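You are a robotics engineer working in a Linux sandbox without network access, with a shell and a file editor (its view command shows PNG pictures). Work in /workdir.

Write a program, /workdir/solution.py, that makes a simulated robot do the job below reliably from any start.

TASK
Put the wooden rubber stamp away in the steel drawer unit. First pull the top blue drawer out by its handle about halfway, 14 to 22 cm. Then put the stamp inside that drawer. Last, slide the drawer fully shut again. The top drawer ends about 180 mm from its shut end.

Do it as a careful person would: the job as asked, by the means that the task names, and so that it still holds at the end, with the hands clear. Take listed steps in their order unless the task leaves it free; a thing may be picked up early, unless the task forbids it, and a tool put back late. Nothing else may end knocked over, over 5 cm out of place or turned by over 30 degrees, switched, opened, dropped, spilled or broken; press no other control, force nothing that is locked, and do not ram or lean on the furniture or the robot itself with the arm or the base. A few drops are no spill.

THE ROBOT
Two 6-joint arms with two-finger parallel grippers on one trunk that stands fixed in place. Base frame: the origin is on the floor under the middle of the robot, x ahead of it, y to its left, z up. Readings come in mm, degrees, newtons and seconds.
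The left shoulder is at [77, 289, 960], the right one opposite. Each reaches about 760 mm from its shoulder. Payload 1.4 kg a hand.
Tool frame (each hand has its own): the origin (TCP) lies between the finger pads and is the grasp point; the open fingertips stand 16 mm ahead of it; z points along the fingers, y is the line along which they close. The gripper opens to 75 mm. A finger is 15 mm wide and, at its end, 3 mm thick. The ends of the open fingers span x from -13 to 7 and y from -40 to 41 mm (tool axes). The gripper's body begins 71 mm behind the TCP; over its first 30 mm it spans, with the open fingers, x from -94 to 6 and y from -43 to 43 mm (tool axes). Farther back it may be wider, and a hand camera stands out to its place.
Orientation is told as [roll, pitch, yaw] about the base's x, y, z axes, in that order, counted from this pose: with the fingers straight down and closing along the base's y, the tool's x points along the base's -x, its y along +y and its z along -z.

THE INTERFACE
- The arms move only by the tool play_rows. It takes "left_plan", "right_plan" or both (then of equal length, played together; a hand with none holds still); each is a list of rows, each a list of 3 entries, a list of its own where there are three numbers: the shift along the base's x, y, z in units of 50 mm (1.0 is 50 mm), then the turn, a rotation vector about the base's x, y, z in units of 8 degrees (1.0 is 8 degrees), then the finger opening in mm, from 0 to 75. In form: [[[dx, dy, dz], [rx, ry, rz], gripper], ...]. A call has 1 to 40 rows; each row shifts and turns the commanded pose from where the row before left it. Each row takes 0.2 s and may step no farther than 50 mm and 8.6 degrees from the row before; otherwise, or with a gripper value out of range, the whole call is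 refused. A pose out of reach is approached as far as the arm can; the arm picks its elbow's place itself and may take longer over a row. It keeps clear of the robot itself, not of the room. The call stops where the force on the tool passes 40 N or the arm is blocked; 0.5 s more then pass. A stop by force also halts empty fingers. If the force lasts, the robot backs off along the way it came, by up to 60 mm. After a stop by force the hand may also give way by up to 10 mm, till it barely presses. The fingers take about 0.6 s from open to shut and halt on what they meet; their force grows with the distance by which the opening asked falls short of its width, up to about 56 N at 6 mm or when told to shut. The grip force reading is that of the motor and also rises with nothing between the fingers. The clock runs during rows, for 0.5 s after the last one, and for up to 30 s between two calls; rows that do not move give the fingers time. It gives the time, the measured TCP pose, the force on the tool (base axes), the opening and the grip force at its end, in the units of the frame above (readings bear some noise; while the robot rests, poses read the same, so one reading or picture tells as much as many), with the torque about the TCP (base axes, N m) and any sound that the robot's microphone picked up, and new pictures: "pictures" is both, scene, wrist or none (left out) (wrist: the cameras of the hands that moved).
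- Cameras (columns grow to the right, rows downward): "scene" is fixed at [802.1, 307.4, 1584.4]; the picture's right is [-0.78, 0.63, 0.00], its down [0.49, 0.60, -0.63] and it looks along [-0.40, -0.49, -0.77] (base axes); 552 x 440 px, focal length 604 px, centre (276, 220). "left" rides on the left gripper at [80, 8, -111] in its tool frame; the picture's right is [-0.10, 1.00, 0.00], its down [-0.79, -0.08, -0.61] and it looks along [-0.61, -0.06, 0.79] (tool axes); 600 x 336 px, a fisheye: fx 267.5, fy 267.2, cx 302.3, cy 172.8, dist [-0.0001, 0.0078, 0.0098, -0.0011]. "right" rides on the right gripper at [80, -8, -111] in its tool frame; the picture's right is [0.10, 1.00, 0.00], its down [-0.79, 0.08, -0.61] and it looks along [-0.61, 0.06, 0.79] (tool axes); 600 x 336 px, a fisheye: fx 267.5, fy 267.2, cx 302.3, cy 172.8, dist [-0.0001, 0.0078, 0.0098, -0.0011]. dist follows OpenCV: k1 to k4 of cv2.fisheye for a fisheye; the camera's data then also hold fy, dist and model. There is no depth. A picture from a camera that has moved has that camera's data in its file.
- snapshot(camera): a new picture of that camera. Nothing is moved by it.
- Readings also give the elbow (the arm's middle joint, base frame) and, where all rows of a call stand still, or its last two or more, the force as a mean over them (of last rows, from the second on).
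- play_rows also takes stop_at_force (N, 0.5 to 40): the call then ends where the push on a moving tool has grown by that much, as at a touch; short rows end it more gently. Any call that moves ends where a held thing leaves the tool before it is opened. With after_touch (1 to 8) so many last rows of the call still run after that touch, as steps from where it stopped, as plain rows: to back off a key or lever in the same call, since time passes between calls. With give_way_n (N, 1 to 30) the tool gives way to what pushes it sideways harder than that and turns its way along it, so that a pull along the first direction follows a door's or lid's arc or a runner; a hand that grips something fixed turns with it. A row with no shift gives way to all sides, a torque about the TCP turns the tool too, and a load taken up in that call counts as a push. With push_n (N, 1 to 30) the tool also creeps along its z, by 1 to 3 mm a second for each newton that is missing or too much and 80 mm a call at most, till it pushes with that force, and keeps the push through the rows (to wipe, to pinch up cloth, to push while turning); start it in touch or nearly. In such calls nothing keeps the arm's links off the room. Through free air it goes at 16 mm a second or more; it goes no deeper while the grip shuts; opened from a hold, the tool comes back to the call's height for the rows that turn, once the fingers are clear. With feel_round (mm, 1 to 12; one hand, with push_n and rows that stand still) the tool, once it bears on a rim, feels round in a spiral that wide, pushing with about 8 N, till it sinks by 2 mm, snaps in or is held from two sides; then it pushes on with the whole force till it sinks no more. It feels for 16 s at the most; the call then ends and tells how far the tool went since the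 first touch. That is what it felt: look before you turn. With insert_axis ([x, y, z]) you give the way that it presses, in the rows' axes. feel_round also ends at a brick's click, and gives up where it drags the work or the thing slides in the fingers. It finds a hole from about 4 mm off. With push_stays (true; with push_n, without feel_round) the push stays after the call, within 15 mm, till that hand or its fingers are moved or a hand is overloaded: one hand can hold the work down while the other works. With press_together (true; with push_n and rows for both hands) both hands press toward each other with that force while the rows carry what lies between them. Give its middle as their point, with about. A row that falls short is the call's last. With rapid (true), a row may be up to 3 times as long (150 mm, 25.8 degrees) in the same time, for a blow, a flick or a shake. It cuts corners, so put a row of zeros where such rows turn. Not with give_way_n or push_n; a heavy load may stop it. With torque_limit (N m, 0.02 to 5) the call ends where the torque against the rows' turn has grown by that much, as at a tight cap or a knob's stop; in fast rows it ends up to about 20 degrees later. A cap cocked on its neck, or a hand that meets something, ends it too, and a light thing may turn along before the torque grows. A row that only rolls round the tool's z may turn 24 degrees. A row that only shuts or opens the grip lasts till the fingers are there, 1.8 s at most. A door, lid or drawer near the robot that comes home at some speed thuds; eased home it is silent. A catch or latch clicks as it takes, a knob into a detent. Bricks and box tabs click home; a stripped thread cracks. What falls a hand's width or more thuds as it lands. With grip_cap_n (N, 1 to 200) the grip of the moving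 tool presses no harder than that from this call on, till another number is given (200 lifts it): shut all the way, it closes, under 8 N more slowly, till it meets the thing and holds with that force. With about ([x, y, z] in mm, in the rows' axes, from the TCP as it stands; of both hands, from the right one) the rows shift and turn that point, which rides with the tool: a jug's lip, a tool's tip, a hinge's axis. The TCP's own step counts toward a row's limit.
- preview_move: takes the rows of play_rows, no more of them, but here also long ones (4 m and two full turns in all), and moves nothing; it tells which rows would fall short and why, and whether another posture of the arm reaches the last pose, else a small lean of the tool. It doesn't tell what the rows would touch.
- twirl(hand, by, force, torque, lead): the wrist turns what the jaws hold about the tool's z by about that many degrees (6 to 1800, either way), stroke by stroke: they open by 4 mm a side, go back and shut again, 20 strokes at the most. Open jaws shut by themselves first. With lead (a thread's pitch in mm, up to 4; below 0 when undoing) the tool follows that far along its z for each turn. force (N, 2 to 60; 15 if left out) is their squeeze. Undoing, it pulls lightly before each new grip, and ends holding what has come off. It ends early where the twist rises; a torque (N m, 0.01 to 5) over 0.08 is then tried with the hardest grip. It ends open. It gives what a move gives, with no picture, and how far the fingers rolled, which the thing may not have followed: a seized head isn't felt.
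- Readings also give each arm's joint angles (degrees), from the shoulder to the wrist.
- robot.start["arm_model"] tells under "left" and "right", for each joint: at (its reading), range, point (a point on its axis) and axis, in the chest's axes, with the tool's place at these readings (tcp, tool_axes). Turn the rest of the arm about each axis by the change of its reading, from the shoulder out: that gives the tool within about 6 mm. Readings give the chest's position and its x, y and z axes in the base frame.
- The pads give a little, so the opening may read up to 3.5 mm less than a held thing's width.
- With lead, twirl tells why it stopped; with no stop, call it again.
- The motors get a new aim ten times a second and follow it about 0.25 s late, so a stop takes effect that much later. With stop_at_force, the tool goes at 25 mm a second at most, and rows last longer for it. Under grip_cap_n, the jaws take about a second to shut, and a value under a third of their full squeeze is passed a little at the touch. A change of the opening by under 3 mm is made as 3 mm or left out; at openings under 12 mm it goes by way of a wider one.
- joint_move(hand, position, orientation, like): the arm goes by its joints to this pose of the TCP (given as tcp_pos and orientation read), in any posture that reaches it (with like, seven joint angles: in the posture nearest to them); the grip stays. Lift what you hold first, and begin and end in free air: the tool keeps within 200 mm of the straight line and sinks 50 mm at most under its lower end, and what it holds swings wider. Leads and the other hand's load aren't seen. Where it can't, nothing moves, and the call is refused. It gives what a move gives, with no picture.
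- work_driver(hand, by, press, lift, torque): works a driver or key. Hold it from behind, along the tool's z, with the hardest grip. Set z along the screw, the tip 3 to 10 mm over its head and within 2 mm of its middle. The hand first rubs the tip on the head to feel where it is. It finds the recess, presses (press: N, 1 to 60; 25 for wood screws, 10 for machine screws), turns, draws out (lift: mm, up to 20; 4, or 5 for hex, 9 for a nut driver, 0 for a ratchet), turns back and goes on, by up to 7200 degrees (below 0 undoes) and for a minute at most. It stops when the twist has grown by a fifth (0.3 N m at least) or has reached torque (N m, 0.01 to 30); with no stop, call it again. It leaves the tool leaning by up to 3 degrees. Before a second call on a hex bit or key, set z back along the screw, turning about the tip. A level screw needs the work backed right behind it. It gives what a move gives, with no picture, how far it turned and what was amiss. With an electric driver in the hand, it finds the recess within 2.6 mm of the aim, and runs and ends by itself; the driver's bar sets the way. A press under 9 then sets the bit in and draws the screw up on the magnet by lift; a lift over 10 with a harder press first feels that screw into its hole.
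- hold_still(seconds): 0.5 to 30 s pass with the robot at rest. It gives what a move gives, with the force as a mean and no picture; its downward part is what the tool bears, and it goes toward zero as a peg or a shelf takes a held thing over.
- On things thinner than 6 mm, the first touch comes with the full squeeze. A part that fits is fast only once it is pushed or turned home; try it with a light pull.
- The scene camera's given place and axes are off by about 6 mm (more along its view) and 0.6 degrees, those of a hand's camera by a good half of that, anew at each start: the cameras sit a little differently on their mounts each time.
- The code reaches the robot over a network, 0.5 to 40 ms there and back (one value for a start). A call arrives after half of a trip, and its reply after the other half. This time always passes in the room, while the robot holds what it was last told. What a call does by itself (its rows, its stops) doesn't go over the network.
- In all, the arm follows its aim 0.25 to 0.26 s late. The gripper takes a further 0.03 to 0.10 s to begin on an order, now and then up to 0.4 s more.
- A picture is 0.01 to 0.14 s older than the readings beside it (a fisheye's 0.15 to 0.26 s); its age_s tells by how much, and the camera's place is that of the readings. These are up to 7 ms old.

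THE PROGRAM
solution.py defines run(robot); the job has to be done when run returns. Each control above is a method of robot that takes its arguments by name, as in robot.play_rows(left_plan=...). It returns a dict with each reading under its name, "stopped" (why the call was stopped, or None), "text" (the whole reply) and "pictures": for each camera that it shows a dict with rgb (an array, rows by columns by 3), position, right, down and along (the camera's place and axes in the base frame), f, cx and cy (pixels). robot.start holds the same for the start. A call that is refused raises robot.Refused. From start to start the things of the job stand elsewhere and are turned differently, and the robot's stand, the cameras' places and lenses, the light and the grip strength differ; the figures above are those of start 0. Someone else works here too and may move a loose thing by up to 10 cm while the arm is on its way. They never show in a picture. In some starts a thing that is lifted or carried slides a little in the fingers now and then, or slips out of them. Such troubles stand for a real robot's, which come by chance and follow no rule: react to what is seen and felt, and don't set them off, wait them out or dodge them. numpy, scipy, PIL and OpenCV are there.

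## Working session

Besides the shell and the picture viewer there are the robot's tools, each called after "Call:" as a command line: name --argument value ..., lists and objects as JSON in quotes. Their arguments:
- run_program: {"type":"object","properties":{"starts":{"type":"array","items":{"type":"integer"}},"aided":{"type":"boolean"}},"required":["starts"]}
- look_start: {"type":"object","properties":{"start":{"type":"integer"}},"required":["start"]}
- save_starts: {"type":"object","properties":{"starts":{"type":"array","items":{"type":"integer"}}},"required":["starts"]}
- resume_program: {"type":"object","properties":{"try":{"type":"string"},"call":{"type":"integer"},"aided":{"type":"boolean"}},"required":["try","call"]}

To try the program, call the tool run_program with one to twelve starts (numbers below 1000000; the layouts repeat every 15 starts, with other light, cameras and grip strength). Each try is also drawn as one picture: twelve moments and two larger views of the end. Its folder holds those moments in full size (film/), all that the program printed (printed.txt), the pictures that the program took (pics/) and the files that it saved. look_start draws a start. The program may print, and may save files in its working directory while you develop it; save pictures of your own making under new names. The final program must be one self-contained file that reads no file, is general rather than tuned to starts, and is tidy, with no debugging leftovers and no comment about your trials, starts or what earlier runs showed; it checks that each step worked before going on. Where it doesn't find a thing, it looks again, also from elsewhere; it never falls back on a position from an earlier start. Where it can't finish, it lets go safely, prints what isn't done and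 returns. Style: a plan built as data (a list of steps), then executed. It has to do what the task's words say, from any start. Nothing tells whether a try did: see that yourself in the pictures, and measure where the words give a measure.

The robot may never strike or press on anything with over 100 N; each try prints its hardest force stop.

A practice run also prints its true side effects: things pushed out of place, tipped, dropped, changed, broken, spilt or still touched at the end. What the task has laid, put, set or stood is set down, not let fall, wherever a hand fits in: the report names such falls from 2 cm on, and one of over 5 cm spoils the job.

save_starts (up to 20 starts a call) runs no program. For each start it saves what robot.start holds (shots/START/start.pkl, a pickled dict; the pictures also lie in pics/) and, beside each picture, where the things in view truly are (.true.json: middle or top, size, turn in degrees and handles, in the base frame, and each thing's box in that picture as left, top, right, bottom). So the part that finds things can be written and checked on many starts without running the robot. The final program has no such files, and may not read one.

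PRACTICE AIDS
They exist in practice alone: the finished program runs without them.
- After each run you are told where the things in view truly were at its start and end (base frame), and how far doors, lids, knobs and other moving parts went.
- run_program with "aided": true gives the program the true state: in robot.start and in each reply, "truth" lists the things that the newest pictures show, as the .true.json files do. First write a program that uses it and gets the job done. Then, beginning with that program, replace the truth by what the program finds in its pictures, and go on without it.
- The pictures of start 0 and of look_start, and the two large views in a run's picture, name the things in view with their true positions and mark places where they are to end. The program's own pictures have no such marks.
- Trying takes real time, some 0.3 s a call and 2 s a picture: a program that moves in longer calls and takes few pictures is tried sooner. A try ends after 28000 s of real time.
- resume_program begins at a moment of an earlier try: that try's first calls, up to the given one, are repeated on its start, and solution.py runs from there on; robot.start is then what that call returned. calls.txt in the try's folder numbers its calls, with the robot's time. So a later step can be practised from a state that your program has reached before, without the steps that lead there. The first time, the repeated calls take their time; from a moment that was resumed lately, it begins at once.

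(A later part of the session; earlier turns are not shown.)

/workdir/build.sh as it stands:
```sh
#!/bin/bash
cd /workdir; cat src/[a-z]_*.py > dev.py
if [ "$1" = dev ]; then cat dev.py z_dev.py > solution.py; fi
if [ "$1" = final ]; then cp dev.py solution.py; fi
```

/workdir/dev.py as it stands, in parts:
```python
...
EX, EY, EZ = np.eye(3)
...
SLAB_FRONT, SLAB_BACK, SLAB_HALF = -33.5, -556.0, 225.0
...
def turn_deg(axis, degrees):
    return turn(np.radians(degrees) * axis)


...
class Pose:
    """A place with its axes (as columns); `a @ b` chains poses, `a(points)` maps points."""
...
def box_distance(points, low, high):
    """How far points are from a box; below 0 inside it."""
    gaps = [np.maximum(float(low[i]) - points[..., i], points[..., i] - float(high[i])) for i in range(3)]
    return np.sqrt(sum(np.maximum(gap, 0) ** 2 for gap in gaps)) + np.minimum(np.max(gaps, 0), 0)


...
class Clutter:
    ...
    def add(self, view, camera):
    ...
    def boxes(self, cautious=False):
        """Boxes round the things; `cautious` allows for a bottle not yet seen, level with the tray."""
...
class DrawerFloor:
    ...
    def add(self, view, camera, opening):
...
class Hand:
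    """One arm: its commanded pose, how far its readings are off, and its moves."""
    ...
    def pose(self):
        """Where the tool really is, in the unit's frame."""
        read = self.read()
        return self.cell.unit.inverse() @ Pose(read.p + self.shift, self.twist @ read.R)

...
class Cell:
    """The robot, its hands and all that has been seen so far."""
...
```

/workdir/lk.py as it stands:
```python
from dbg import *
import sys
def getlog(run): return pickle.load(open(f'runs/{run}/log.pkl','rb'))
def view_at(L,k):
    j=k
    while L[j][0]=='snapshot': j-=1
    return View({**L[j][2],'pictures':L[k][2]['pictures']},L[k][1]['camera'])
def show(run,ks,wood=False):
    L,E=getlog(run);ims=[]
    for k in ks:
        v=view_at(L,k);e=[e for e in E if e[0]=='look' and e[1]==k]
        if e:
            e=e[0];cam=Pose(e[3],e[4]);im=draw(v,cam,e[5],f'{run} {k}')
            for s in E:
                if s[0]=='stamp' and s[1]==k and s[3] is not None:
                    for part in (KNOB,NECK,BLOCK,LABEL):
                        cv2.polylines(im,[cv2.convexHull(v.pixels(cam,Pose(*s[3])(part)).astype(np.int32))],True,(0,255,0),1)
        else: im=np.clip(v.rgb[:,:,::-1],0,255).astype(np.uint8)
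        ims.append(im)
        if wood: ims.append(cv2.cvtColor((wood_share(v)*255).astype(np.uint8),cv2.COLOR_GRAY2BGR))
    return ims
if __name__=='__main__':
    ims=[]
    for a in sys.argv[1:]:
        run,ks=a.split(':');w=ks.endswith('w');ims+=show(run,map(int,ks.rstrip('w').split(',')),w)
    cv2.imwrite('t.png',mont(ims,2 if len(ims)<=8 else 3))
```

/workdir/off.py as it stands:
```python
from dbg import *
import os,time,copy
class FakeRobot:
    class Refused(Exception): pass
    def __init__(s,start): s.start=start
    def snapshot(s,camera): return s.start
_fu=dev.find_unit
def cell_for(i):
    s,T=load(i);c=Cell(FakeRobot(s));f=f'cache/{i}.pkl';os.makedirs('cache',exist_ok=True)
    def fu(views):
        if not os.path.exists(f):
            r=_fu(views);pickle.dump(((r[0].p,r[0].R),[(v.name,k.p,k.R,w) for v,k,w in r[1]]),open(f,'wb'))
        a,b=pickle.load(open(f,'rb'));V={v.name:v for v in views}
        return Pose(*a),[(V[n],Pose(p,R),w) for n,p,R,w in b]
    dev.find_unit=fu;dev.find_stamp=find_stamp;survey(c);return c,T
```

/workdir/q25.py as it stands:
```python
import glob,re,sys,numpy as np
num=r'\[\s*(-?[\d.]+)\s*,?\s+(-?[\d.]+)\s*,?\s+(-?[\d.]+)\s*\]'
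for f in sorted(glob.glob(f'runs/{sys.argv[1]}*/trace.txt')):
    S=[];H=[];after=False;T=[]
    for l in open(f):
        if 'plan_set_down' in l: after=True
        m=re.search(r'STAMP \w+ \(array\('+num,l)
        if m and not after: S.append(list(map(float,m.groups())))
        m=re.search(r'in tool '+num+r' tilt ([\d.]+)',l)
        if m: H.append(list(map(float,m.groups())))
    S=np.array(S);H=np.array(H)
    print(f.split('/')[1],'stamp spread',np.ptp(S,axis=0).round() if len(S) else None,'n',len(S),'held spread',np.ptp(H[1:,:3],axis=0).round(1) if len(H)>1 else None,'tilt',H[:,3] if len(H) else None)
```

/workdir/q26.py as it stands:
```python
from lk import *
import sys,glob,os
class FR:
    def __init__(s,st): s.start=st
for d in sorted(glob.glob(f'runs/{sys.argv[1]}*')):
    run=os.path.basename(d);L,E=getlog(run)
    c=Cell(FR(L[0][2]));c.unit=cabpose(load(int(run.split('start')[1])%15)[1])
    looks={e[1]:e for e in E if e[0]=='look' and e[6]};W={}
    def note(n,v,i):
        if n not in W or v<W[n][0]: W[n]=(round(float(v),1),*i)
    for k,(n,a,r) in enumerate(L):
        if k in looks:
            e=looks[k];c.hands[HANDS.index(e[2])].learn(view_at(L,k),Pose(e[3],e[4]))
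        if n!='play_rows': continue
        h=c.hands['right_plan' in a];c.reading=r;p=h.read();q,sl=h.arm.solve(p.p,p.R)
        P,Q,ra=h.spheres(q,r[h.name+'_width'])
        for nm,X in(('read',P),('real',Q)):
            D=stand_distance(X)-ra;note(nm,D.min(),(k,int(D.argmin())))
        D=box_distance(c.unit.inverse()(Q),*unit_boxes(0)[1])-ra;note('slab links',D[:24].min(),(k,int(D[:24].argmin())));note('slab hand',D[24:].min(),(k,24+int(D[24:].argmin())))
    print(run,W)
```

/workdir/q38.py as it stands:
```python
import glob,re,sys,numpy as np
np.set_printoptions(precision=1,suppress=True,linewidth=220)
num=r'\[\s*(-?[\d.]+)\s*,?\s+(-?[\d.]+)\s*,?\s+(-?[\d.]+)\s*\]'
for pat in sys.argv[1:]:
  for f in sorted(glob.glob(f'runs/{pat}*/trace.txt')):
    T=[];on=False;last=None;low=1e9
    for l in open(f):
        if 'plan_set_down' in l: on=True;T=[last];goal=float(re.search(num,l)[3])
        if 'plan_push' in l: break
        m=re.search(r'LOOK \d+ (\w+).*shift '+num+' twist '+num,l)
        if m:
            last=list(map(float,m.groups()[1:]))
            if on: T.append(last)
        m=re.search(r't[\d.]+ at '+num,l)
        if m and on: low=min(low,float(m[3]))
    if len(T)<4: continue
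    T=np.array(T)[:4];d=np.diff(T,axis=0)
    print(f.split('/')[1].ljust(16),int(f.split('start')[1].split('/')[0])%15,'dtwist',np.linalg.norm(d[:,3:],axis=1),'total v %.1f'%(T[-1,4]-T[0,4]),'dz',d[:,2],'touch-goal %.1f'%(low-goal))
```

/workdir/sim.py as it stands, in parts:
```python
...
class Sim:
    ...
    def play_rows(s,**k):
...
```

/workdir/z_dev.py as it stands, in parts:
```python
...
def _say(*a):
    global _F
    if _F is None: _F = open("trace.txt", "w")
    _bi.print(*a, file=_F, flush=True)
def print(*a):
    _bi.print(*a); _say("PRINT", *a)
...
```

```bash
cd /workdir && (OMP_NUM_THREADS=1 timeout 500 python sim.py 0 1 2 3 4 5 6 7 > o1.txt 2>&1 &) ; OMP_NUM_THREADS=1 timeout 500 python sim.py 8 9 10 11 12 13 14 > o2.txt 2>&1; sleep 20; cat o1.txt o2.txt; python -c "
for n in (600006,610006,620011,630013,640004,650007,660011,670012,680000,690002,700002): print(n,n%15)"
```

```text
   push right 1.0 8.0 0.0 -35.0 19.0 0.0 [  0. 632.]
0 [0 0] standing None OK op 179 t 109 cpu 8 [ 43. 130. 607.] {}
   push right 1.0 4.0 10.0 0.0 19.0 0.0 [  0. 632.]
1 [0 0] standing None OK op 180 t 108 cpu 9 [ 44. 120. 607.] {('open', 'unit'): (8, (2, 29, [191.0, -0.0, 628.0])), ('shut', 'unit'): (6, (2, 49, [186.0, 1.0, 627.0]))}
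   push left -1.0 14.0 -20.0 0.0 19.0 0.0 [  0. 632.]
2 [0 0] standing None OK op 179 t 106 cpu 7 [ 43. 130. 607.] {('shut', 'stand'): (15, 'left')}
   push right 1.0 6.0 0.0 -35.0 19.0 0.0 [  0. 632.]
3 [0 0] standing None OK op 179 t 106 cpu 5 [ 43. 130. 607.] {('shut', 'unit'): (10, (2, 45, [185.0, -35.0, 627.0]))}
   push right 1.0 24.0 0.0 -35.0 19.0 0.0 [  0. 632.]
4 [0 0] standing None OK op 179 t 102 cpu 4 [  43. -130.  607.] {}
   push left 1.0 6.0 0.0 -35.0 19.0 0.0 [  0. 632.]
5 [0 0] standing None OK op 179 t 111 cpu 3 [ 43. 130. 607.] {('shut', 'unit'): (10, (2, 49, [185.0, -35.0, 627.0]))}
   push right 1.0 2.0 0.0 0.0 19.0 50.0 [-26. 711.]
   push right 1.0 18.0 0.0 0.0 19.0 0.0 [  0. 632.]
6 [0 0] standing None OK op 160 t 120 cpu 9 [ 34. 140. 607.] {('open', 'unit'): (2, (2, 37, [171.0, 4.0, 655.0])), ('shut', 'unit'): (-9, (2, 44, [114.0, 0.0, 705.0]))}
   push right 1.0 24.0 -20.0 -35.0 19.0 0.0 [  0. 632.]
7 [0 0] standing None OK op 179 t 106 cpu 7 [ 43. 130. 607.] {}
   push right 1.0 8.0 0.0 -35.0 19.0 0.0 [  0. 632.]
8 [0 0] standing None OK op 179 t 111 cpu 7 [ 43. 130. 607.] {}
   push right 1.0 16.0 -20.0 0.0 19.0 0.0 [  0. 632.]
9 [0 0] standing None OK op 179 t 109 cpu 9 [ 43. 130. 607.] {}
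   push right 1.0 10.0 -20.0 -35.0 19.0 0.0 [  0. 632.]
10 [0 0] standing None OK op 179 t 107 cpu 8 [ 43. 130. 607.] {('shut', 'stand'): (11, 'right')}
   push right 1.0 24.0 0.0 -35.0 19.0 0.0 [  0. 632.]
11 [0 0] standing None OK op 179 t 101 cpu 6 [ 43. -70. 607.] {}
   push left -1.0 6.0 -20.0 -35.0 19.0 0.0 [  0. 632.]
12 [0 0] standing None OK op 179 t 114 cpu 4 [ 27. 130. 607.] {('open', 'unit'): (9, (2, 42, [-2.0, 1.0, 630.0])), ('shut', 'unit'): (10, (2, 33, [185.0, -34.0, 627.0]))}
   push right 1.0 4.0 0.0 0.0 19.0 0.0 [  0. 632.]
13 [0 0] standing None OK op 180 t 104 cpu 7 [ 28. 120. 607.] {('open', 'unit'): (9, (2, 42, [191.0, 0.0, 628.0])), ('shut', 'unit'): (8, (2, 49, [185.0, 0.0, 627.0]))}
   push right 1.0 24.0 -20.0 -35.0 19.0 0.0 [  0. 632.]
14 [0 0] standing None OK op 179 t 107 cpu 7 [ 59. 120. 607.] {}
600006 6
610006 1
620011 1
630013 13
640004 14
650007 12
660011 11
670012 7
680000 5
690002 2
700002 12
```

Call:
run_program --starts '[560016,600006,610006,630013,640004,650007,660011,670012,680000,690002,700009,710013]'

```text
start 560016: the program ran to its end; ended at 178 s after 104 calls; force stops 0; side effects: none; picture: runs/026_start560016/film.png
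truly, at the start (base frame, mm): top drawer middle [567.0, 80.0, 593.0], slid to 0.0 (shut 0.0, open 360.0); rubber stamp middle [491.0, -40.0, 784.0], turned 155.0 degrees; spray bottle trigger middle [693.0, 255.0, 970.0], turned to -0.0 degrees (shut 0.0, open 20.0); spray bottle middle [729.0, 255.0, 880.0], turned 0.0 degrees; red reject tray middle [720.0, 80.0, 780.0], turned -90.0 degrees; kitchen scale tare button middle [734.0, 445.0, 769.0], slid to -0.0 (shut 0.0, open 2.0)
truly, at the end (base frame, mm): top drawer middle [567.0, 80.0, 593.0], slid to -0.0 (shut 0.0, open 360.0); spray bottle trigger middle [693.0, 255.0, 970.0], turned to -0.0 degrees (shut 0.0, open 20.0)
truly, parts that move: top drawer slides from 0 (shut) to 360 (open) mm: 0 at the start, 0 to 161.8 on the way, -0 at the end; spray bottle trigger turns from 0 (shut) to 20 (open) degrees: -0 at the start, -0 to -0 on the way, -0 at the end; kitchen scale tare button slides from 0 (shut) to 2 (open) mm: -0 at the start, -0 to -0 on the way, -0 at the end; middle drawer slides from 0 (shut) to 360 (open) mm: 0 at the start, 0 to 0 on the way, 0 at the end
The stamp is in the top drawer, and the drawer is shut.

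start 600006: the program ran to its end; ended at 180 s after 111 calls; force stops 0; side effects: none; picture: runs/026_start600006/film.png
truly, at the start (base frame, mm): top drawer middle [567.0, 80.0, 593.0], slid to 0.0 (shut 0.0, open 360.0); rubber stamp middle [491.0, -40.0, 784.0], turned 155.0 degrees; spray bottle trigger middle [693.0, 255.0, 970.0], turned to -0.0 degrees (shut 0.0, open 20.0)
truly, at the end (base frame, mm): top drawer middle [567.0, 80.0, 593.0], slid to -0.0 (shut 0.0, open 360.0); spray bottle trigger middle [693.0, 255.0, 970.0], turned to -0.0 degrees (shut 0.0, open 20.0)
truly, parts that move: top drawer slides from 0 (shut) to 360 (open) mm: 0 at the start, 0 to 165 on the way, -0 at the end; spray bottle trigger turns from 0 (shut) to 20 (open) degrees: -0 at the start, -0 to -0 on the way, -0 at the end; middle drawer slides from 0 (shut) to 360 (open) mm: 0 at the start, 0 to 0 on the way, 0 at the end
The stamp is in the top drawer, and the drawer is shut.

start 610006: the program ran to its end; ended at 155 s after 92 calls; force stops 0; side effects: none; picture: runs/026_start610006/film.png
truly, at the start (base frame, mm): top drawer middle [617.0, 30.0, 593.0], slid to 0.0 (shut 0.0, open 360.0); rubber stamp middle [584.0, -84.0, 784.0], turned 114.0 degrees; spray bottle trigger middle [737.0, 205.0, 970.0], turned to -0.0 degrees (shut 0.0, open 20.0); spray bottle middle [774.0, 205.0, 880.0], turned 0.0 degrees; red reject tray middle [764.0, 30.0, 780.0], turned -90.0 degrees
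truly, at the end (base frame, mm): top drawer middle [617.0, 30.0, 593.0], slid to -0.0 (shut 0.0, open 360.0)
truly, parts that move: top drawer slides from 0 (shut) to 360 (open) mm: 0 at the start, 0 to 179 on the way, -0 at the end; spray bottle trigger turns from 0 (shut) to 20 (open) degrees: -0 at the start, -0 to -0 on the way, -0 at the end; middle drawer slides from 0 (shut) to 360 (open) mm: 0 at the start, 0 to 0 on the way, 0 at the end
The stamp is in the top drawer, and the drawer is shut.

start 630013: the program ran to its end; ended at 181 s after 108 calls; force stops 0; side effects: none; picture: runs/026_start630013/film.png
truly, at the start (base frame, mm): top drawer middle [617.0, -70.0, 593.0], slid to 0.0 (shut 0.0, open 360.0); rubber stamp middle [621.0, -100.0, 784.0], turned -95.0 degrees
truly, at the end (base frame, mm): top drawer middle [617.0, -70.0, 593.0], slid to -0.0 (shut 0.0, open 360.0); rubber stamp middle [590.0, -190.0, 584.0], turned -36.0 degrees
truly, parts that move: top drawer slides from 0 (shut) to 360 (open) mm: 0 at the start, 0 to 183.4 on the way, -0 at the end; middle drawer slides from 0 (shut) to 360 (open) mm: 0 at the start, 0 to 0 on the way, 0 at the end; spray bottle trigger turns from 0 (shut) to 20 (open) degrees: -0 at the start, -0 to -0 on the way, -0 at the end; kitchen scale tare button slides from 0 (shut) to 2 (open) mm: -0 at the start, -0 to -0 on the way, -0 at the end
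The stamp is in the top drawer, and the drawer is shut.

start 640004: the program ran to its end; ended at 149 s after 84 calls; force stops 0; side effects: none; picture: runs/026_start640004/film.png
truly, at the start (base frame, mm): top drawer middle [563.0, -167.0, 593.0], slid to 0.0 (shut 0.0, open 360.0); rubber stamp middle [634.0, -151.0, 784.0], turned 86.0 degrees; red reject tray middle [723.0, -327.0, 780.0], turned -135.0 degrees
truly, at the end (base frame, mm): top drawer middle [563.0, -167.0, 593.0], slid to -0.0 (shut 0.0, open 360.0); rubber stamp middle [460.0, -206.0, 584.0], turned 112.0 degrees
truly, parts that move: top drawer slides from 0 (shut) to 360 (open) mm: 0 at the start, 0 to 181.1 on the way, -0 at the end; middle drawer slides from 0 (shut) to 360 (open) mm: 0 at the start, 0 to 0 on the way, 0 at the end; spray bottle trigger turns from 0 (shut) to 20 (open) degrees: -0 at the start, -0 to -0 on the way, -0 at the end
The stamp is in the top drawer, and the drawer is shut.

start 650007: the program ran to its end; ended at 168 s after 99 calls; force stops 0; side effects: none; picture: runs/026_start650007/film.png
truly, at the start (base frame, mm): top drawer middle [493.0, -167.0, 593.0], slid to 0.0 (shut 0.0, open 360.0); rubber stamp middle [349.0, -171.0, 784.0], turned -17.0 degrees; red reject tray middle [607.0, -412.0, 780.0], turned -135.0 degrees; spray bottle trigger middle [711.0, -269.0, 970.0], turned to -0.0 degrees (shut 0.0, open 20.0); spray bottle middle [737.0, -295.0, 880.0], turned -45.0 degrees
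truly, at the end (base frame, mm): top drawer middle [493.0, -167.0, 593.0], slid to -0.0 (shut 0.0, open 360.0); rubber stamp middle [398.0, -225.0, 584.0], turned -1.0 degrees; red reject tray middle [607.0, -412.0, 780.0], turned -135.0 degrees; spray bottle trigger middle [711.0, -269.0, 970.0], turned to -0.0 degrees (shut 0.0, open 20.0)
truly, parts that move: top drawer slides from 0 (shut) to 360 (open) mm: 0 at the start, 0 to 181.8 on the way, -0 at the end; spray bottle trigger turns from 0 (shut) to 20 (open) degrees: -0 at the start, -0 to -0 on the way, -0 at the end; middle drawer slides from 0 (shut) to 360 (open) mm: 0 at the start, 0 to 0 on the way, 0 at the end
The stamp is in the top drawer, and the drawer is shut.

start 660011: the program ran to its end; ended at 137 s after 78 calls; force stops 0; side effects: none; picture: runs/026_start660011/film.png
truly, at the start (base frame, mm): top drawer middle [280.0, -467.0, 593.0], slid to 0.0 (shut 0.0, open 360.0); rubber stamp middle [282.0, -448.0, 784.0], turned -4.0 degrees; spray bottle trigger middle [455.0, -612.0, 970.0], turned to -0.0 degrees (shut 0.0, open 20.0); spray bottle middle [455.0, -649.0, 880.0], turned -90.0 degrees; red reject tray middle [280.0, -638.0, 780.0], turned 180.0 degrees
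truly, at the end (base frame, mm): top drawer middle [280.0, -467.0, 593.0], slid to -0.0 (shut 0.0, open 360.0); rubber stamp middle [323.0, -423.0, 596.0], turned 41.0 degrees; spray bottle trigger middle [455.0, -612.0, 970.0], turned to -0.0 degrees (shut 0.0, open 20.0); spray bottle middle [455.0, -649.0, 880.0], turned -90.0 degrees; red reject tray middle [280.0, -638.0, 780.0], turned 180.0 degrees
truly, parts that move: top drawer slides from 0 (shut) to 360 (open) mm: 0 at the start, 0 to 184.1 on the way, -0 at the end; spray bottle trigger turns from 0 (shut) to 20 (open) degrees: -0 at the start, -0 to -0 on the way, -0 at the end; middle drawer slides from 0 (shut) to 360 (open) mm: 0 at the start, 0 to 0 on the way, 0 at the end
The stamp is in the top drawer, and the drawer is shut.

start 670012: the program ran to its end; ended at 147 s after 81 calls; force stops 0; side effects: none; picture: runs/026_start670012/film.png
truly, at the start (base frame, mm): top drawer middle [563.0, -167.0, 593.0], slid to 0.0 (shut 0.0, open 360.0); rubber stamp middle [485.0, -170.0, 784.0], turned 28.0 degrees; red reject tray middle [781.0, -385.0, 780.0], turned -135.0 degrees
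truly, at the end (base frame, mm): top drawer middle [563.0, -167.0, 593.0], slid to -0.0 (shut 0.0, open 360.0); rubber stamp middle [453.0, -215.0, 584.0], turned 58.0 degrees
truly, parts that move: top drawer slides from 0 (shut) to 360 (open) mm: 0 at the start, 0 to 181.8 on the way, -0 at the end; middle drawer slides from 0 (shut) to 360 (open) mm: 0 at the start, 0 to 0 on the way, 0 at the end; spray bottle trigger turns from 0 (shut) to 20 (open) degrees: -0 at the start, -0 to -0 on the way, -0 at the end
The stamp is in the top drawer, and the drawer is shut.

start 680000: the program ran to its end; ended at 154 s after 87 calls; force stops 0; side effects: none; picture: runs/026_start680000/film.png
truly, at the start (base frame, mm): top drawer middle [528.0, -61.0, 593.0], slid to 0.0 (shut 0.0, open 360.0); rubber stamp middle [501.0, -57.0, 784.0], turned 165.0 degrees; red reject tray middle [684.0, -217.0, 780.0], turned -135.0 degrees
truly, at the end (base frame, mm): top drawer middle [528.0, -61.0, 593.0], slid to -0.0 (shut 0.0, open 360.0)
truly, parts that move: top drawer slides from 0 (shut) to 360 (open) mm: 0 at the start, 0 to 181.6 on the way, -0 at the end; middle drawer slides from 0 (shut) to 360 (open) mm: 0 at the start, 0 to 0 on the way, 0 at the end; spray bottle trigger turns from 0 (shut) to 20 (open) degrees: -0 at the start, -0 to -0 on the way, -0 at the end; kitchen scale tare button slides from 0 (shut) to 2 (open) mm: -0 at the start, -0 to -0 on the way, -0 at the end
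The stamp is in the top drawer, and the drawer is shut.

start 690002: the program ran to its end; ended at 157 s after 89 calls; force stops 0; side effects: none; picture: runs/026_start690002/film.png
truly, at the start (base frame, mm): top drawer middle [556.0, 104.0, 593.0], slid to 0.0 (shut 0.0, open 360.0); rubber stamp middle [621.0, 198.0, 784.0], turned -60.0 degrees; kitchen scale tare button middle [416.0, 480.0, 769.0], slid to -0.0 (shut 0.0, open 2.0); spray bottle trigger middle [623.0, 418.0, 970.0], turned to -0.0 degrees (shut 0.0, open 20.0); spray bottle middle [649.0, 444.0, 880.0], turned 45.0 degrees; kitchen scale middle [438.0, 580.0, 759.0], turned -45.0 degrees; red reject tray middle [765.0, 313.0, 780.0], turned -45.0 degrees
truly, at the end (base frame, mm): top drawer middle [556.0, 104.0, 593.0], slid to -0.0 (shut 0.0, open 360.0); kitchen scale middle [438.0, 580.0, 759.0], turned -45.0 degrees; spray bottle trigger middle [623.0, 418.0, 970.0], turned to -0.0 degrees (shut 0.0, open 20.0); ink pad middle [321.0, 711.0, 758.0], turned -45.0 degrees; spray bottle middle [649.0, 444.0, 880.0], turned 45.0 degrees; belt speed dial middle [621.0, 686.0, 819.0], turned to 0.0 degrees (shut 0.0, open 180.0)
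truly, parts that move: top drawer slides from 0 (shut) to 360 (open) mm: 0 at the start, 0 to 181.5 on the way, -0 at the end; kitchen scale tare button slides from 0 (shut) to 2 (open) mm: -0 at the start, -0 to -0 on the way, -0 at the end; spray bottle trigger turns from 0 (shut) to 20 (open) degrees: -0 at the start, -0 to -0 on the way, -0 at the end; belt stop button slides from 0 (shut) to 4 (open) mm: -0 at the start, -0 to -0 on the way, -0 at the end; belt start button slides from 0 (shut) to 4 (open) mm: -0 at the start, -0 to -0 on the way, -0 at the end; belt speed dial turns from 0 (shut) to 180 (open) degrees: 0 at the start, 0 to 0 on the way, 0 at the end; middle drawer slides from 0 (shut) to 360 (open) mm: 0 at the start, 0 to 0 on the way, 0 at the end
The stamp is in the top drawer, and the drawer is shut.

start 700009: the program ran to its end; ended at 133 s after 76 calls; force stops 0; side effects: none; picture: runs/026_start700009/film.png
truly, at the start (base frame, mm): top drawer middle [280.0, -417.0, 593.0], slid to 0.0 (shut 0.0, open 360.0); rubber stamp middle [316.0, -353.0, 784.0], turned -91.0 degrees; red reject tray middle [197.0, -670.0, 780.0], turned -180.0 degrees; spray bottle trigger middle [372.0, -643.0, 970.0], turned to -0.0 degrees (shut 0.0, open 20.0); spray bottle middle [372.0, -679.0, 880.0], turned -90.0 degrees
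truly, at the end (base frame, mm): top drawer middle [280.0, -417.0, 593.0], slid to -0.0 (shut 0.0, open 360.0); rubber stamp middle [331.0, -372.0, 596.0], turned -120.0 degrees; spray bottle trigger middle [372.0, -643.0, 970.0], turned to -0.0 degrees (shut 0.0, open 20.0); spray bottle middle [372.0, -679.0, 880.0], turned -90.0 degrees; red reject tray middle [197.0, -670.0, 780.0], turned -180.0 degrees
truly, parts that move: top drawer slides from 0 (shut) to 360 (open) mm: 0 at the start, 0 to 182 on the way, -0 at the end; spray bottle trigger turns from 0 (shut) to 20 (open) degrees: -0 at the start, -0 to -0 on the way, -0 at the end; kitchen scale tare button slides from 0 (shut) to 2 (open) mm: -0 at the start, -0 to -0 on the way, -0 at the end; middle drawer slides from 0 (shut) to 360 (open) mm: 0 at the start, 0 to 0 on the way, 0 at the end
The stamp is in the top drawer, and the drawer is shut.

start 710013: the program ran to its end; ended at 154 s after 85 calls; force stops 0; side effects: none; picture: runs/026_start710013/film.png
truly, at the start (base frame, mm): top drawer middle [528.0, -203.0, 593.0], slid to 0.0 (shut 0.0, open 360.0); rubber stamp middle [456.0, -364.0, 784.0], turned 73.0 degrees; red reject tray middle [612.0, -477.0, 780.0], turned -135.0 degrees; spray bottle trigger middle [717.0, -334.0, 970.0], turned to -0.0 degrees (shut 0.0, open 20.0); spray bottle middle [743.0, -360.0, 880.0], turned -45.0 degrees
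truly, at the end (base frame, mm): top drawer middle [528.0, -203.0, 593.0], slid to -0.0 (shut 0.0, open 360.0); rubber stamp middle [415.0, -256.0, 584.0], turned 162.0 degrees; red reject tray middle [612.0, -477.0, 780.0], turned -135.0 degrees; spray bottle trigger middle [717.0, -334.0, 970.0], turned to -0.0 degrees (shut 0.0, open 20.0)
truly, parts that move: top drawer slides from 0 (shut) to 360 (open) mm: 0 at the start, 0 to 180.3 on the way, -0 at the end; spray bottle trigger turns from 0 (shut) to 20 (open) degrees: -0 at the start, -0 to -0 on the way, -0 at the end; middle drawer slides from 0 (shut) to 360 (open) mm: 0 at the start, 0 to 0 on the way, 0 at the end
The stamp is in the top drawer, and the drawer is shut.
```

```bash
cd /workdir; grep -c -E "leant|thud" runs/026*/trace.txt; grep -E "leant|thud|PRINT" runs/026*/trace.txt | grep -v "The stamp is in the top" | cut -c1-330; export OMP_NUM_THREADS=1; python q25.py 026; python q26.py 026; python q38.py 026
```

```text
runs/026_start560016/trace.txt:0
runs/026_start600006/trace.txt:0
runs/026_start610006/trace.txt:0
runs/026_start630013/trace.txt:0
runs/026_start640004/trace.txt:0
runs/026_start650007/trace.txt:0
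runs/026_start660011/trace.txt:0
runs/026_start670012/trace.txt:0
runs/026_start680000/trace.txt:0
runs/026_start690002/trace.txt:0
runs/026_start700009/trace.txt:0
runs/026_start710013/trace.txt:0
026_start560016 stamp spread [6. 3. 1.] n 4 held spread [1.  0.7 1.8] tilt [2.  2.4 2.7 2.4 2.3]
026_start600006 stamp spread [ 7. 13.  2.] n 4 held spread [0.5 0.8 0.8] tilt [3.2 5.4 4.6 5.1 5.1]
026_start610006 stamp spread [1. 2. 3.] n 4 held spread [0.5 0.5 0.8] tilt [0.  0.3 0.5 0.3 0.5]
026_start630013 stamp spread [2. 3. 1.] n 4 held spread [0.1 0.3 1. ] tilt [0.  0.3 0.3 0.9 1.2]
026_start640004 stamp spread [22.  6.  2.] n 5 held spread [0.7 0.8 0.6] tilt [2.  3.9 2.1 1.2 1.4]
026_start650007 stamp spread [4. 8. 3.] n 4 held spread [0.9 0.5 1.4] tilt [2.6 1.3 1.1 2.1 2.7]
026_start660011 stamp spread [3. 3. 3.] n 4 held spread [1.7 0.6 2.5] tilt [5.  4.8 6.1 4.9 5.5]
026_start670012 stamp spread [3. 2. 5.] n 4 held spread [0.6 0.8 1.9] tilt [0.  1.5 1.6 1.3 1.2]
026_start680000 stamp spread [13.  5.  6.] n 4 held spread [3.4 0.6 3.5] tilt [0.7 2.  2.  2.3 1.7]
026_start690002 stamp spread [5. 3. 3.] n 4 held spread [1.  0.4 1.1] tilt [0.  0.3 0.9 0.9 2. ]
026_start700009 stamp spread [2. 2. 4.] n 4 held spread [1.  0.5 3.1] tilt [0.  0.4 0.2 0.4 0.9]
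026_start710013 stamp spread [2. 0. 2.] n 4 held spread [1.9 0.6 1.5] tilt [0.  0.5 1.8 0.6 0.6]
026_start560016 {'read': (10.5, 24, 9), 'real': (7.1, 24, 9), 'slab links': (26.0, 66, 16), 'slab hand': (15.9, 15, 37)}
026_start600006 {'read': (10.8, 26, 9), 'real': (4.2, 26, 9), 'slab links': (25.4, 65, 14), 'slab hand': (17.2, 15, 37)}
026_start610006 {'read': (13.8, 26, 9), 'real': (13.9, 26, 9), 'slab links': (23.7, 87, 16), 'slab hand': (29.3, 15, 37)}
026_start630013 {'read': (14.3, 24, 11), 'real': (16.1, 24, 11), 'slab links': (26.7, 66, 16), 'slab hand': (28.5, 103, 45)}
026_start640004 {'read': (26.3, 20, 9), 'real': (10.2, 20, 9), 'slab links': (49.0, 62, 21), 'slab hand': (35.8, 62, 50)}
026_start650007 {'read': (13.5, 20, 8), 'real': (16.9, 20, 8), 'slab links': (33.5, 14, 16), 'slab hand': (30.0, 48, 40)}
026_start660011 {'read': (18.8, 5, 24), 'real': (18.8, 5, 24), 'slab links': (52.8, 73, 23), 'slab hand': (34.9, 49, 24)}
026_start670012 {'read': (17.0, 20, 9), 'real': (11.5, 20, 9), 'slab links': (49.8, 59, 22), 'slab hand': (37.1, 76, 46)}
026_start680000 {'read': (17.9, 71, 24), 'real': (25.9, 71, 24), 'slab links': (24.4, 82, 16), 'slab hand': (30.7, 82, 46)}
026_start690002 {'read': (11.6, 72, 24), 'real': (12.4, 72, 24), 'slab links': (49.8, 54, 23), 'slab hand': (35.7, 84, 34)}
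026_start700009 {'read': (39.3, 5, 24), 'real': (39.3, 5, 24), 'slab links': (49.7, 48, 21), 'slab hand': (36.3, 71, 45)}
026_start710013 {'read': (21.0, 20, 19), 'real': (12.0, 20, 19), 'slab links': (42.2, 58, 15), 'slab hand': (33.9, 80, 45)}
026_start560016  6 dtwist [4.4 0.1 0.2] total v 4.1 dz [ 4.   3.  -4.1] touch-goal -1.4
026_start600006  6 dtwist [0.  5.1 0. ] total v 0.9 dz [ 0.  -0.7  0. ] touch-goal 1.3
026_start610006  1 dtwist [0.2 0.1 0.3] total v 0.5 dz [1.8 0.2 0.3] touch-goal -0.9
026_start630013  13 dtwist [0.1 0.2 0.2] total v 0.0 dz [1.4 2.2 1.9] touch-goal -1.4
026_start640004  14 dtwist [6.3 0.3 0.3] total v -3.1 dz [-1.1 -2.1 -0.9] touch-goal -3.8
026_start650007  12 dtwist [1.8 0.3 0.1] total v -1.7 dz [-6.   1.5  3. ] touch-goal -4.5
026_start660011  11 dtwist [2.1 0.2 0.2] total v 0.9 dz [13.4 -1.7 -1.8] touch-goal 16.2
026_start670012  7 dtwist [0.2 0.3 0.2] total v -0.4 dz [-3.   0.1 -1.2] touch-goal -2.5
026_start680000  5 dtwist [0.9 0.3 0.4] total v -1.1 dz [-12.1   0.6   0. ] touch-goal -3.7
026_start690002  2 dtwist [0.5 0.6 0.4] total v -0.5 dz [-4.7  1.1 -2.3] touch-goal -2.9
026_start700009  4 dtwist [0.1 0.1 0.4] total v 0.1 dz [-0.8 -0.8  0.2] touch-goal 10.1
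026_start710013  3 dtwist [2.6 0.1 0.2] total v 1.6 dz [ 1.7 -0.5  1.2] touch-goal -1.8
```

```bash
cd /workdir && cut -c1-220 runs/026_start640004/trace.txt | sed -n 25,100p
```

```text
20 l t35.1 at [222.4  -5.3 659.2] lag [ 4.1  3.1 -4.7] 1.2d F [-0.6  2.4 -4.1] w 34.0 op None  
  plan_view ['left', (array([ 64.9,  98.5, 840. ]), 'z', [0.0, 0.0, -1.0], 'x', [0.17, 0.98, 0.0])] 0.0s
  route 1.7s
21 l t43.0 at [ 66.4  97.6 832.5] lag [ 1.6 -0.9 -7.5] 0.9d F [-10.2   0.3  -0.6] w 34.0 op None  
22 l t43.7 at [ 66.8  97.9 832.3] lag [ 1.9 -0.6 -7.7] 0.9d F [-4.4  0.4 -0.7] w 34.0 op None  
  LOOK 23 True n103 s0.77 m0.60 op 187.1 true None shift [9.2 2.7 6.1] twist [-1.2  5.  -0.8] 0.9s
  STAMP scene (array([-220.2,  -61.6,  784.4]), 'standing', False, 0.91, 1.0) true None 0.3s
  plan_pick ['right', ('z', [-0.32, -0.56, -0.77], 'x', [0.38, 0.66, -0.64])] 0.2s
  route 0.0s
25 l t49.9 at [ 438.  -251.1 1025. ] lag [-3.  -3.7 -0.1] 0.2d F [-1.6 -5.4  3.2] w 34.0 op None  
  route 0.0s
26 r t53.8 at [-196.6  -17.7  863.5] lag [-0.1  2.9  4.5] 0.2d F [2.4 5.2 0.2] w 66.0 op None  
27 r t54.5 at [-196.6  -17.8  863.6] lag [-0.   2.8  4.6] 0.2d F [1.2 4.  0.5] w 66.0 op None  
  LOOK 28 True n54 s0.78 m0.00 op 187.1 true None shift [-14.4  -2.6  18.1] twist [-0.1  4.4 -0.5] 0.7s
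  STAMP right (array([-241.8,  -63.4,  784. ]), 'standing', False, 0.87, 1.0) true None 0.3s
  plan_pick ['right', ('z', [-0.32, -0.56, -0.77], 'x', [0.38, 0.66, -0.64])] 0.2s
  route 0.0s
29 r t56.8 at [-215.5  -19.5  862.1] lag [2.7 2.9 3.4] 0.4d F [3.3 4.9 0.4] w 66.0 op None  
30 r t57.5 at [-215.5  -19.5  862.2] lag [2.7 2.9 3.5] 0.4d F [3.6 4.3 1.2] w 66.0 op None  
  LOOK 31 True n42 s0.70 m0.00 op 187.1 true None shift [-13.3  -2.9  16. ] twist [-0.8  3.9  0.5] 0.4s
  STAMP right (array([-236.7,  -62.5,  785.4]), 'standing', False, 0.86, 1.0) true None 0.3s
32 r t59.8 at [-228.6  -44.7  831.6] lag [-1.8  2.   5.5] 0.4d F [2.7 5.2 0.3] w 66.0 op None  
33 r t60.5 at [-228.5  -44.7  831.6] lag [-1.7  2.   5.5] 0.4d F [1.9 4.9 2.2] w 66.0 op None  
  LOOK 34 True n19 s0.47 m0.00 op 187.1 true None shift [-15.3  -2.4  21.1] twist [ 1.   4.7 -1.1] 0.5s
  STAMP right (array([-239.1,  -67.3,  786.2]), 'standing', False, 0.83, 1.0) true None 0.4s
35 r t62.9 at [-240.6  -67.7  803.2] lag [ 1.4 -0.7  5.5] 0.4d F [2.8 2.3 1.6] w 66.0 op None  
36 r t63.6 at [-240.5  -67.7  803.3] lag [ 1.5 -0.8  5.6] 0.4d F [2.7 4.2 1.8] w 66.0 op None  
  LOOK 37 True n43 s0.75 m0.00 op 187.1 true None shift [-15.3  -3.5  14.5] twist [-0.6  4.  -0.6] 0.4s
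  FOLLOW [-236.   -66.2  783.4] ov 0.86 in tool [-4.5  3.5 -9.5] tilt 2.0 true None 0.0s
38 r t64.8 at [-237.9  -67.6  797.1] lag [-2.7  1.8  2.8] 0.4d F [4.4 7.4 1.2] w 66.0 op None  
39 r t65.9 at [-237.2  -68.3  800. ] lag [ -0.    4.4 -11.2] 1.2d F [-2.  -0.5 -1.9] w 66.0 op None  
40 r t67.2 at [-237.   -68.5  800.3] lag [  0.2   4.2 -10.9] 1.1d F [-2.8 -2.7  0.5] w 28.6 op None  
41 r t68.8 at [-235.6  -66.2  825.3] lag [  1.3   6.  -16. ] 1.7d F [ 0.2 -0.1 -1.6] w 28.6 op None  
42 r t69.5 at [-235.6  -66.4  825.3] lag [  1.3   5.8 -16. ] 1.7d F [-0.2  0.1 -3.3] w 28.6 op None  
  LOOK 43 True n14 s0.42 m0.00 op 187.1 true None shift [-17.   -2.6  17.8] twist [ 0.8  5.  -2. ] 0.7s
  FOLLOW [-236.4  -63.   811.7] ov 0.88 in tool [-4.5  1.2 -5.5] tilt 3.9 true None 0.0s
  plan_set_down [(array([ 46.8, 108.3, 600.9]), 'z', [-0.0, -0.64, -0.77], 'x', [0.0, 0.77, -0.64]), 1.04, 1.12] 0.1s
  plan_carry 30 0.0s
44 r t75.3 at [ 45.4 109.9 827.7] lag [-1.4  1.5 -2.1] 1.1d F [-2.  -3.5 -1.3] w 28.6 op None  
45 r t76.1 at [ 45.4 109.9 827.6] lag [-1.4  1.5 -2.2] 1.1d F [-1.4 -2.5 -2.3] w 28.6 op None  
  LOOK 46 True n5 s0.20 m0.00 op 187.1 true None shift [ 5.3 -0.7 16.7] twist [-2.8  2.3  2.4] 1.1s
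  FOLLOW [ 70.3 112.5 810.2] ov 0.88 in tool [-4.1  1.2 -6.1] tilt 2.1 true None 0.0s
47 r t79.3 at [ 45.5 105.5 752.6] lag [2.5 3.6 0.5] 1.0d F [2.1 4.2 4.8] w 28.6 op None  
48 r t80.0 at [ 45.4 105.  752.4] lag [2.4 3.2 0.3] 1.0d F [0.8 2.5 1.7] w 28.6 op None  
  LOOK 49 True n99 s0.82 m0.77 op 187.1 true None shift [ 4.3 -0.4 14.6] twist [-2.9  2.2  2.7] 0.8s
  FOLLOW [ 44.7 107.  733.9] ov 0.90 in tool [-3.8  1.1 -5.9] tilt 1.2 true None 0.0s
50 r t82.8 at [ 46.3 107.6 681.8] lag [-0.4  1.5  1.7] 0.5d F [-1.   1.6  3.4] w 28.6 op None  
51 r t83.5 at [ 46.5 107.6 681.9] lag [-0.3  1.5  1.8] 0.6d F [-1.6  1.8  2.6] w 28.6 op None  
  LOOK 52 True n22 s0.68 m0.48 op 187.1 true None shift [ 1.3 -0.4 13.7] twist [-3.   1.9  2.7] 0.7s
  FOLLOW [ 44.5 109.1 664.4] ov 0.89 in tool [-4.   1.9 -5.6] tilt 1.4 true None 0.0s
53 r t86.0 at [ 46.4 108.3 626.5] lag [-0.9  0.1  2.8] 0.5d F [-1.8 -0.8  3.8] w 28.6 op None  
54 r t86.7 at [ 46.7 110.4 615.7] lag [-0.6  2.2  1.5] 0.8d F [-0.4 -0.3  1.8] w 28.6 op None  
55 r t87.8 at [ 46.3 109.  613. ] lag [-1.   0.8  2.8] 0.5d F [-0.5  0.2  1.8] w 28.6 op None  
56 r t88.9 at [ 46.5 109.5 607.6] lag [-0.7  1.2  1.4] 0.6d F [-2.  -0.   2.9] w 28.6 op None  
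57 r t90.0 at [ 46.5 109.2 604.2] lag [-0.7  0.9  2. ] 0.7d F [ 0.  -0.1  4.7] w 28.6 op None  
58 r t91.2 at [ 46.5 108.4 600.3] lag [-0.8  0.1  2.1] 0.6d F [-1.3  0.2  2.1] w 28.6 op None  
59 r t92.3 at [ 46.4 107.8 597.7] lag [-0.9 -0.5  3.5] 0.5d F [-0.1  1.5  4. ] w 28.6 op None  
60 r t93.4 at [ 46.6 102.9 597.1] lag [-0.6 -5.4  6.9] 0.9d F [-0.6  1.1  6.3] w 28.6 op None  
61 r t94.1 at [ 46.5 102.2 597.4] lag [-0.1 -0.7  0.3] 0.1d F [-0.5  2.3 -1.9] w 28.6 op None  
62 r t95.3 at [ 45.8 102.5 597.2] lag [-0.8 -0.4  0.1] 0.2d F [-0.4  0.4  0.2] w 49.6 op None  
63 r t98.8 at [ 45.3 105.1 800.5] lag [-0.4  2.7 -4.3] 0.6d F [-1.6  0.7 -4. ] w 49.6 op None  
64 r t99.5 at [ 45.4 105.1 800.5] lag [-0.4  2.6 -4.3] 0.6d F [-0.2  0.2 -3.2] w 49.6 op None  
  LOOK 65 True n90 s0.83 m0.80 op 187.1 true None shift [ 4.  -0.2 16. ] twist [-2.9  1.8  2.8] 0.5s
  STAMP right None true None 0.0s
  STAMP scene (array([ 45.7,  91.6, 576.5]), 'on its end', True, 0.7, 1.0) true None 0.3s
  plan_push ['right', 1.0, 24.0, -20.0, -35.0, 19.0, 0.0, [0.0, 632.0]] 0.5s
  route 1.9s
67 r t106.2 at [228.9 -15.2 688.5] lag [-1.2 -3.1  6.7] 0.9d F [-4.5  6.4  2.3] w 0.0 op None  
68 r t106.9 at [228.9 -15.2 688.5] lag [-1.2 -3.1  6.7] 0.9d F [-3.6  5.8  2.3] w 0.0 op None  
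  LOOK 69 True n115 s0.79 m0.78 op 186.3 true None shift [12.4 -5.9  3.2] twist [-1.5  0.5  3.1] 1.0s
  plan_push ['right', 1.0, 24.0, -20.0, -35.0, 19.0, 0.0, [0.0, 632.0]] 0.0s
70 r t109.7 at [211.7 -20.5 646.6] lag [ 5.5 -5.7  8.9] 1.3d F [ 3.8 -3.3 -0.6] w 0.0 op None  
71 r t111.2 at [215.6 -24.9 654.7] lag [-3.1  5.5 -7.3] 1.6d F [ 1.2 -2.5 -2.5] w 0.0 op None  
72 r t111.9 at [215.6 -24.9 654.6] lag [-3.1  5.5 -7.4] 1.6d F [-0.1 -3.  -2.2] w 0.0 op None  
  LOOK 73 True n84 s0.70 m0.69 op 186.9 true None shift [11.4 -5.2  2.1] twist [-0.9  1.1  2.6] 0.6s
  plan_push ['right', 1.0, 24.0, -20.0, -35.0, 19.0, 0.0, [0.0, 632.0]] 0.0s
```

View /workdir/runs/026_start660011/film.png

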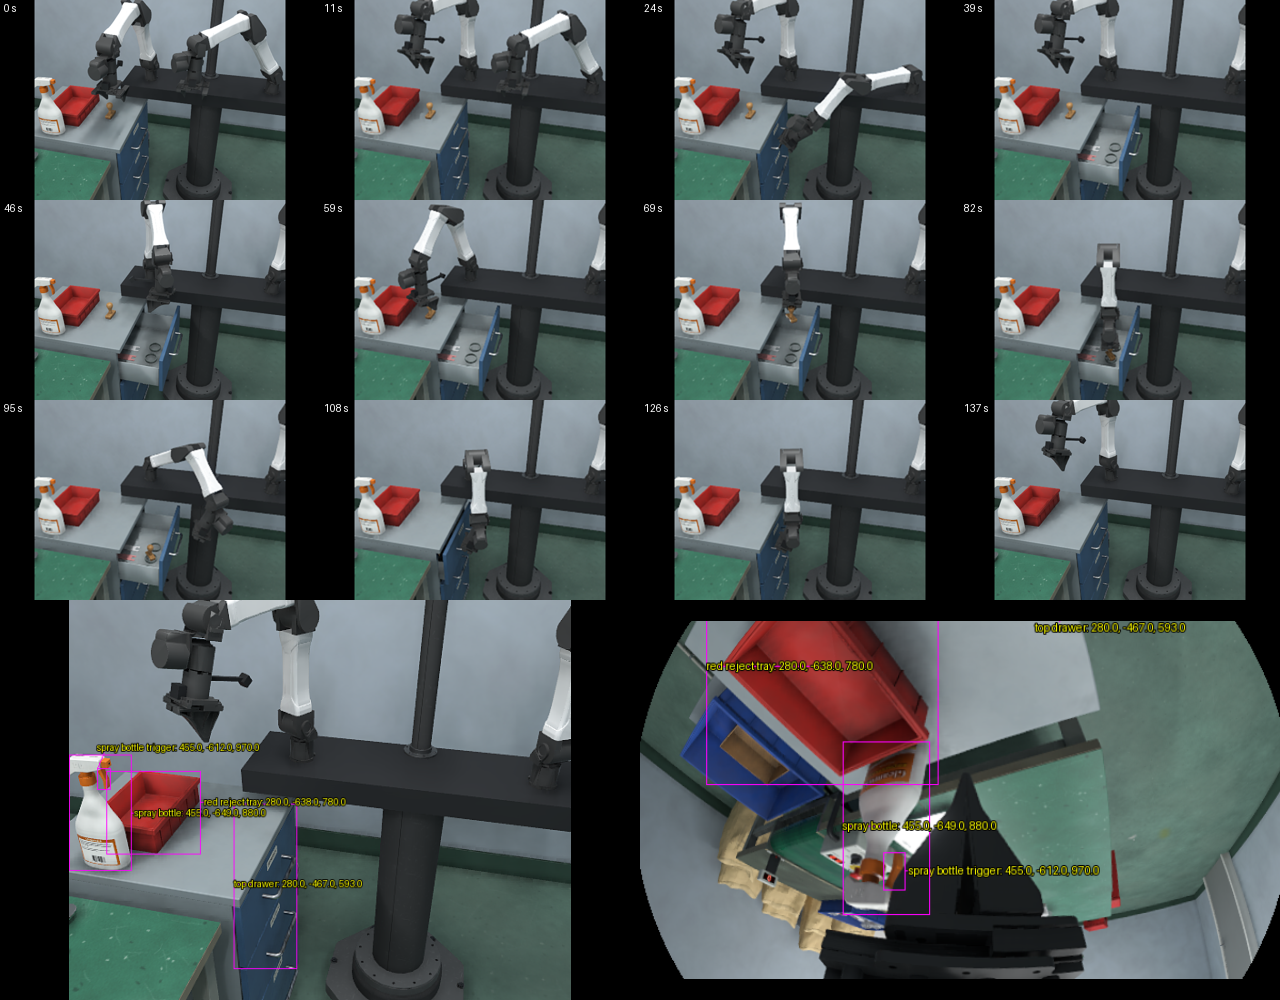

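```bash
cd /workdir && ls runs | awk -F_ '{print $1}' | uniq -c; grep -h "PRINT" runs/0{13,14,15,16,17,18,19,20,21,22,23,24,25,26}*/trace.txt | sort | uniq -c; cat sim2.py; ls runs/026_start640004
```

```text
      1 002
      1 003
      1 004
      1 005
      1 006
      1 007
      1 008
      3 009
      6 010
     12 011
     12 012
     12 013
      1 014
     12 015
     12 016
      1 017
      1 018
      1 019
      1 020
      4 021
     10 022
      1 023
     12 024
      6 025
     12 026
      1 PRINT Not done: slide the drawer shut; take the hands clear.
     75 PRINT The stamp is in the top drawer, and the drawer is shut.
      1 PRINT pull the top drawer half out: neither hand reaches the handle
      6 PRINT slide the drawer shut: the handle isn't seen
      2 PRINT slide the drawer shut: the right hand didn't get there (it fell short)
from sim import *
rng=np.random.default_rng(int(sys.argv[1]));mode=sys.argv[2]
for n in range(int(sys.argv[3])):
    i=int(rng.integers(15));c,T=cell_for(i);B=c.clutter.boxes()
    while True:
        m=rng.normal(size=2);m*=rng.uniform(40,100)/np.linalg.norm(m);p=c.stamp.pose.p+(*m,0)
        if p[0]<SLAB_FRONT-30 and abs(p[1])<195 and all(box_distance(np.array([p[0],p[1],760]),*b)>25 for b in B): break
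    try:
        if mode=='move': simulate(i,m,'standing',int(rng.integers(360)))
        if mode=='lie': simulate(i,m,'on its side',int(rng.integers(360)))
    except Exception as e:
        import traceback;print(i,m,traceback.format_exc()[-600:])
calls.txt
film
film.png
log.pkl
pics
printed.txt
solution.py
trace.txtgrep: runs/014*/trace.txt: No such file or directory
grep: runs/017*/trace.txt: No such file or directory
grep: runs/018*/trace.txt: No such file or directory
grep: runs/019*/trace.txt: No such file or directory
grep: runs/020*/trace.txt: No such file or directory
grep: runs/021*/trace.txt: No such file or directory
grep: runs/023*/trace.txt: No such file or directory
```

```bash
cd /workdir && cat > z_fault.py <<'E'

# ======================= fault injection (development only)
_done, _rng, _fault = set(), None, None
def _once(name):
    if _fault != name or name in _done: return False
    _done.add(name); _say("  FAULT", name); return True
def _drop(hand):
    z = [[0, 0, 0], [0, 0, 0]]
    hand.cell.reading = hand.cell.robot.play_rows(**{hand.name + "_plan": [z + [44]] * 4 + [z + [0]] * 3})
def _displaced(cell, s, low, high):
    for _ in range(200):
        m = _rng.normal(size=2); m *= _rng.uniform(low, high) / np.linalg.norm(m); p = s.pose.p + (*m, 0)
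        if p[0] < SLAB_FRONT - 30 and abs(p[1]) < 195 and all(box_distance(np.array([p[0], p[1], 760]), *b) > 35 for b in cell.clutter.boxes()): break
    _say("  displaced by", m)
    return s._replace(pose=Pose(p, turn_deg(EZ, _rng.uniform(-30, 30)) @ s.pose.R))
_lfs = Cell.look_for_stamp
def _lfs2(c):
    s = _lfs(c)
    return _displaced(c, s, 60, 100) if s and _once("moved") else s
Cell.look_for_stamp = _lfs2
_ws = watch_stamp
_count = [0]
def watch_stamp(cell, hand):
    _count[0] += 1
    if _count[0] == 1 and _once("slip_lift"): _drop(hand)
    if _count[0] == 2 and _once("slip_over"): _drop(hand)
    if _count[0] == 4 and _once("slip_low"): _drop(hand)
    return _ws(cell, hand)
_tr = Hand.trace
def _tr2(h, poses, step):
    if h.held is not None and _once("slip_carry"):
        k = int(_rng.integers(3, 16)); _tr(h, poses[:k + 1], step); _drop(h)
        return _tr(h, poses[k:], step)
    return _tr(h, poses, step)
Hand.trace = _tr2
_run2 = run
def run(robot):
    global _rng, _fault
    _rng = np.random.default_rng(int(np.asarray(robot.start["pictures"]["scene"]["rgb"]).sum()))
    _fault = FAULTS[int(_rng.integers(len(FAULTS)))]
    print("fault:", _fault)
    _run2(robot)
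E
cat >> build.sh <<'E'
if [ "$1" = fault ]; then (cat dev.py z_dev.py; echo "FAULTS = '$2'.split(',')"; cat z_fault.py) > solution.py; fi
E
./build.sh fault moved,slip_lift,slip_carry; tail -3 build.sh; python -m py_compile solution.py && echo ok
```

```text
if [ "$1" = dev ]; then cat dev.py z_dev.py > solution.py; fi
if [ "$1" = final ]; then cp dev.py solution.py; fi
if [ "$1" = fault ]; then (cat dev.py z_dev.py; echo "FAULTS = '$2'.split(',')"; cat z_fault.py) > solution.py; fi
ok
```

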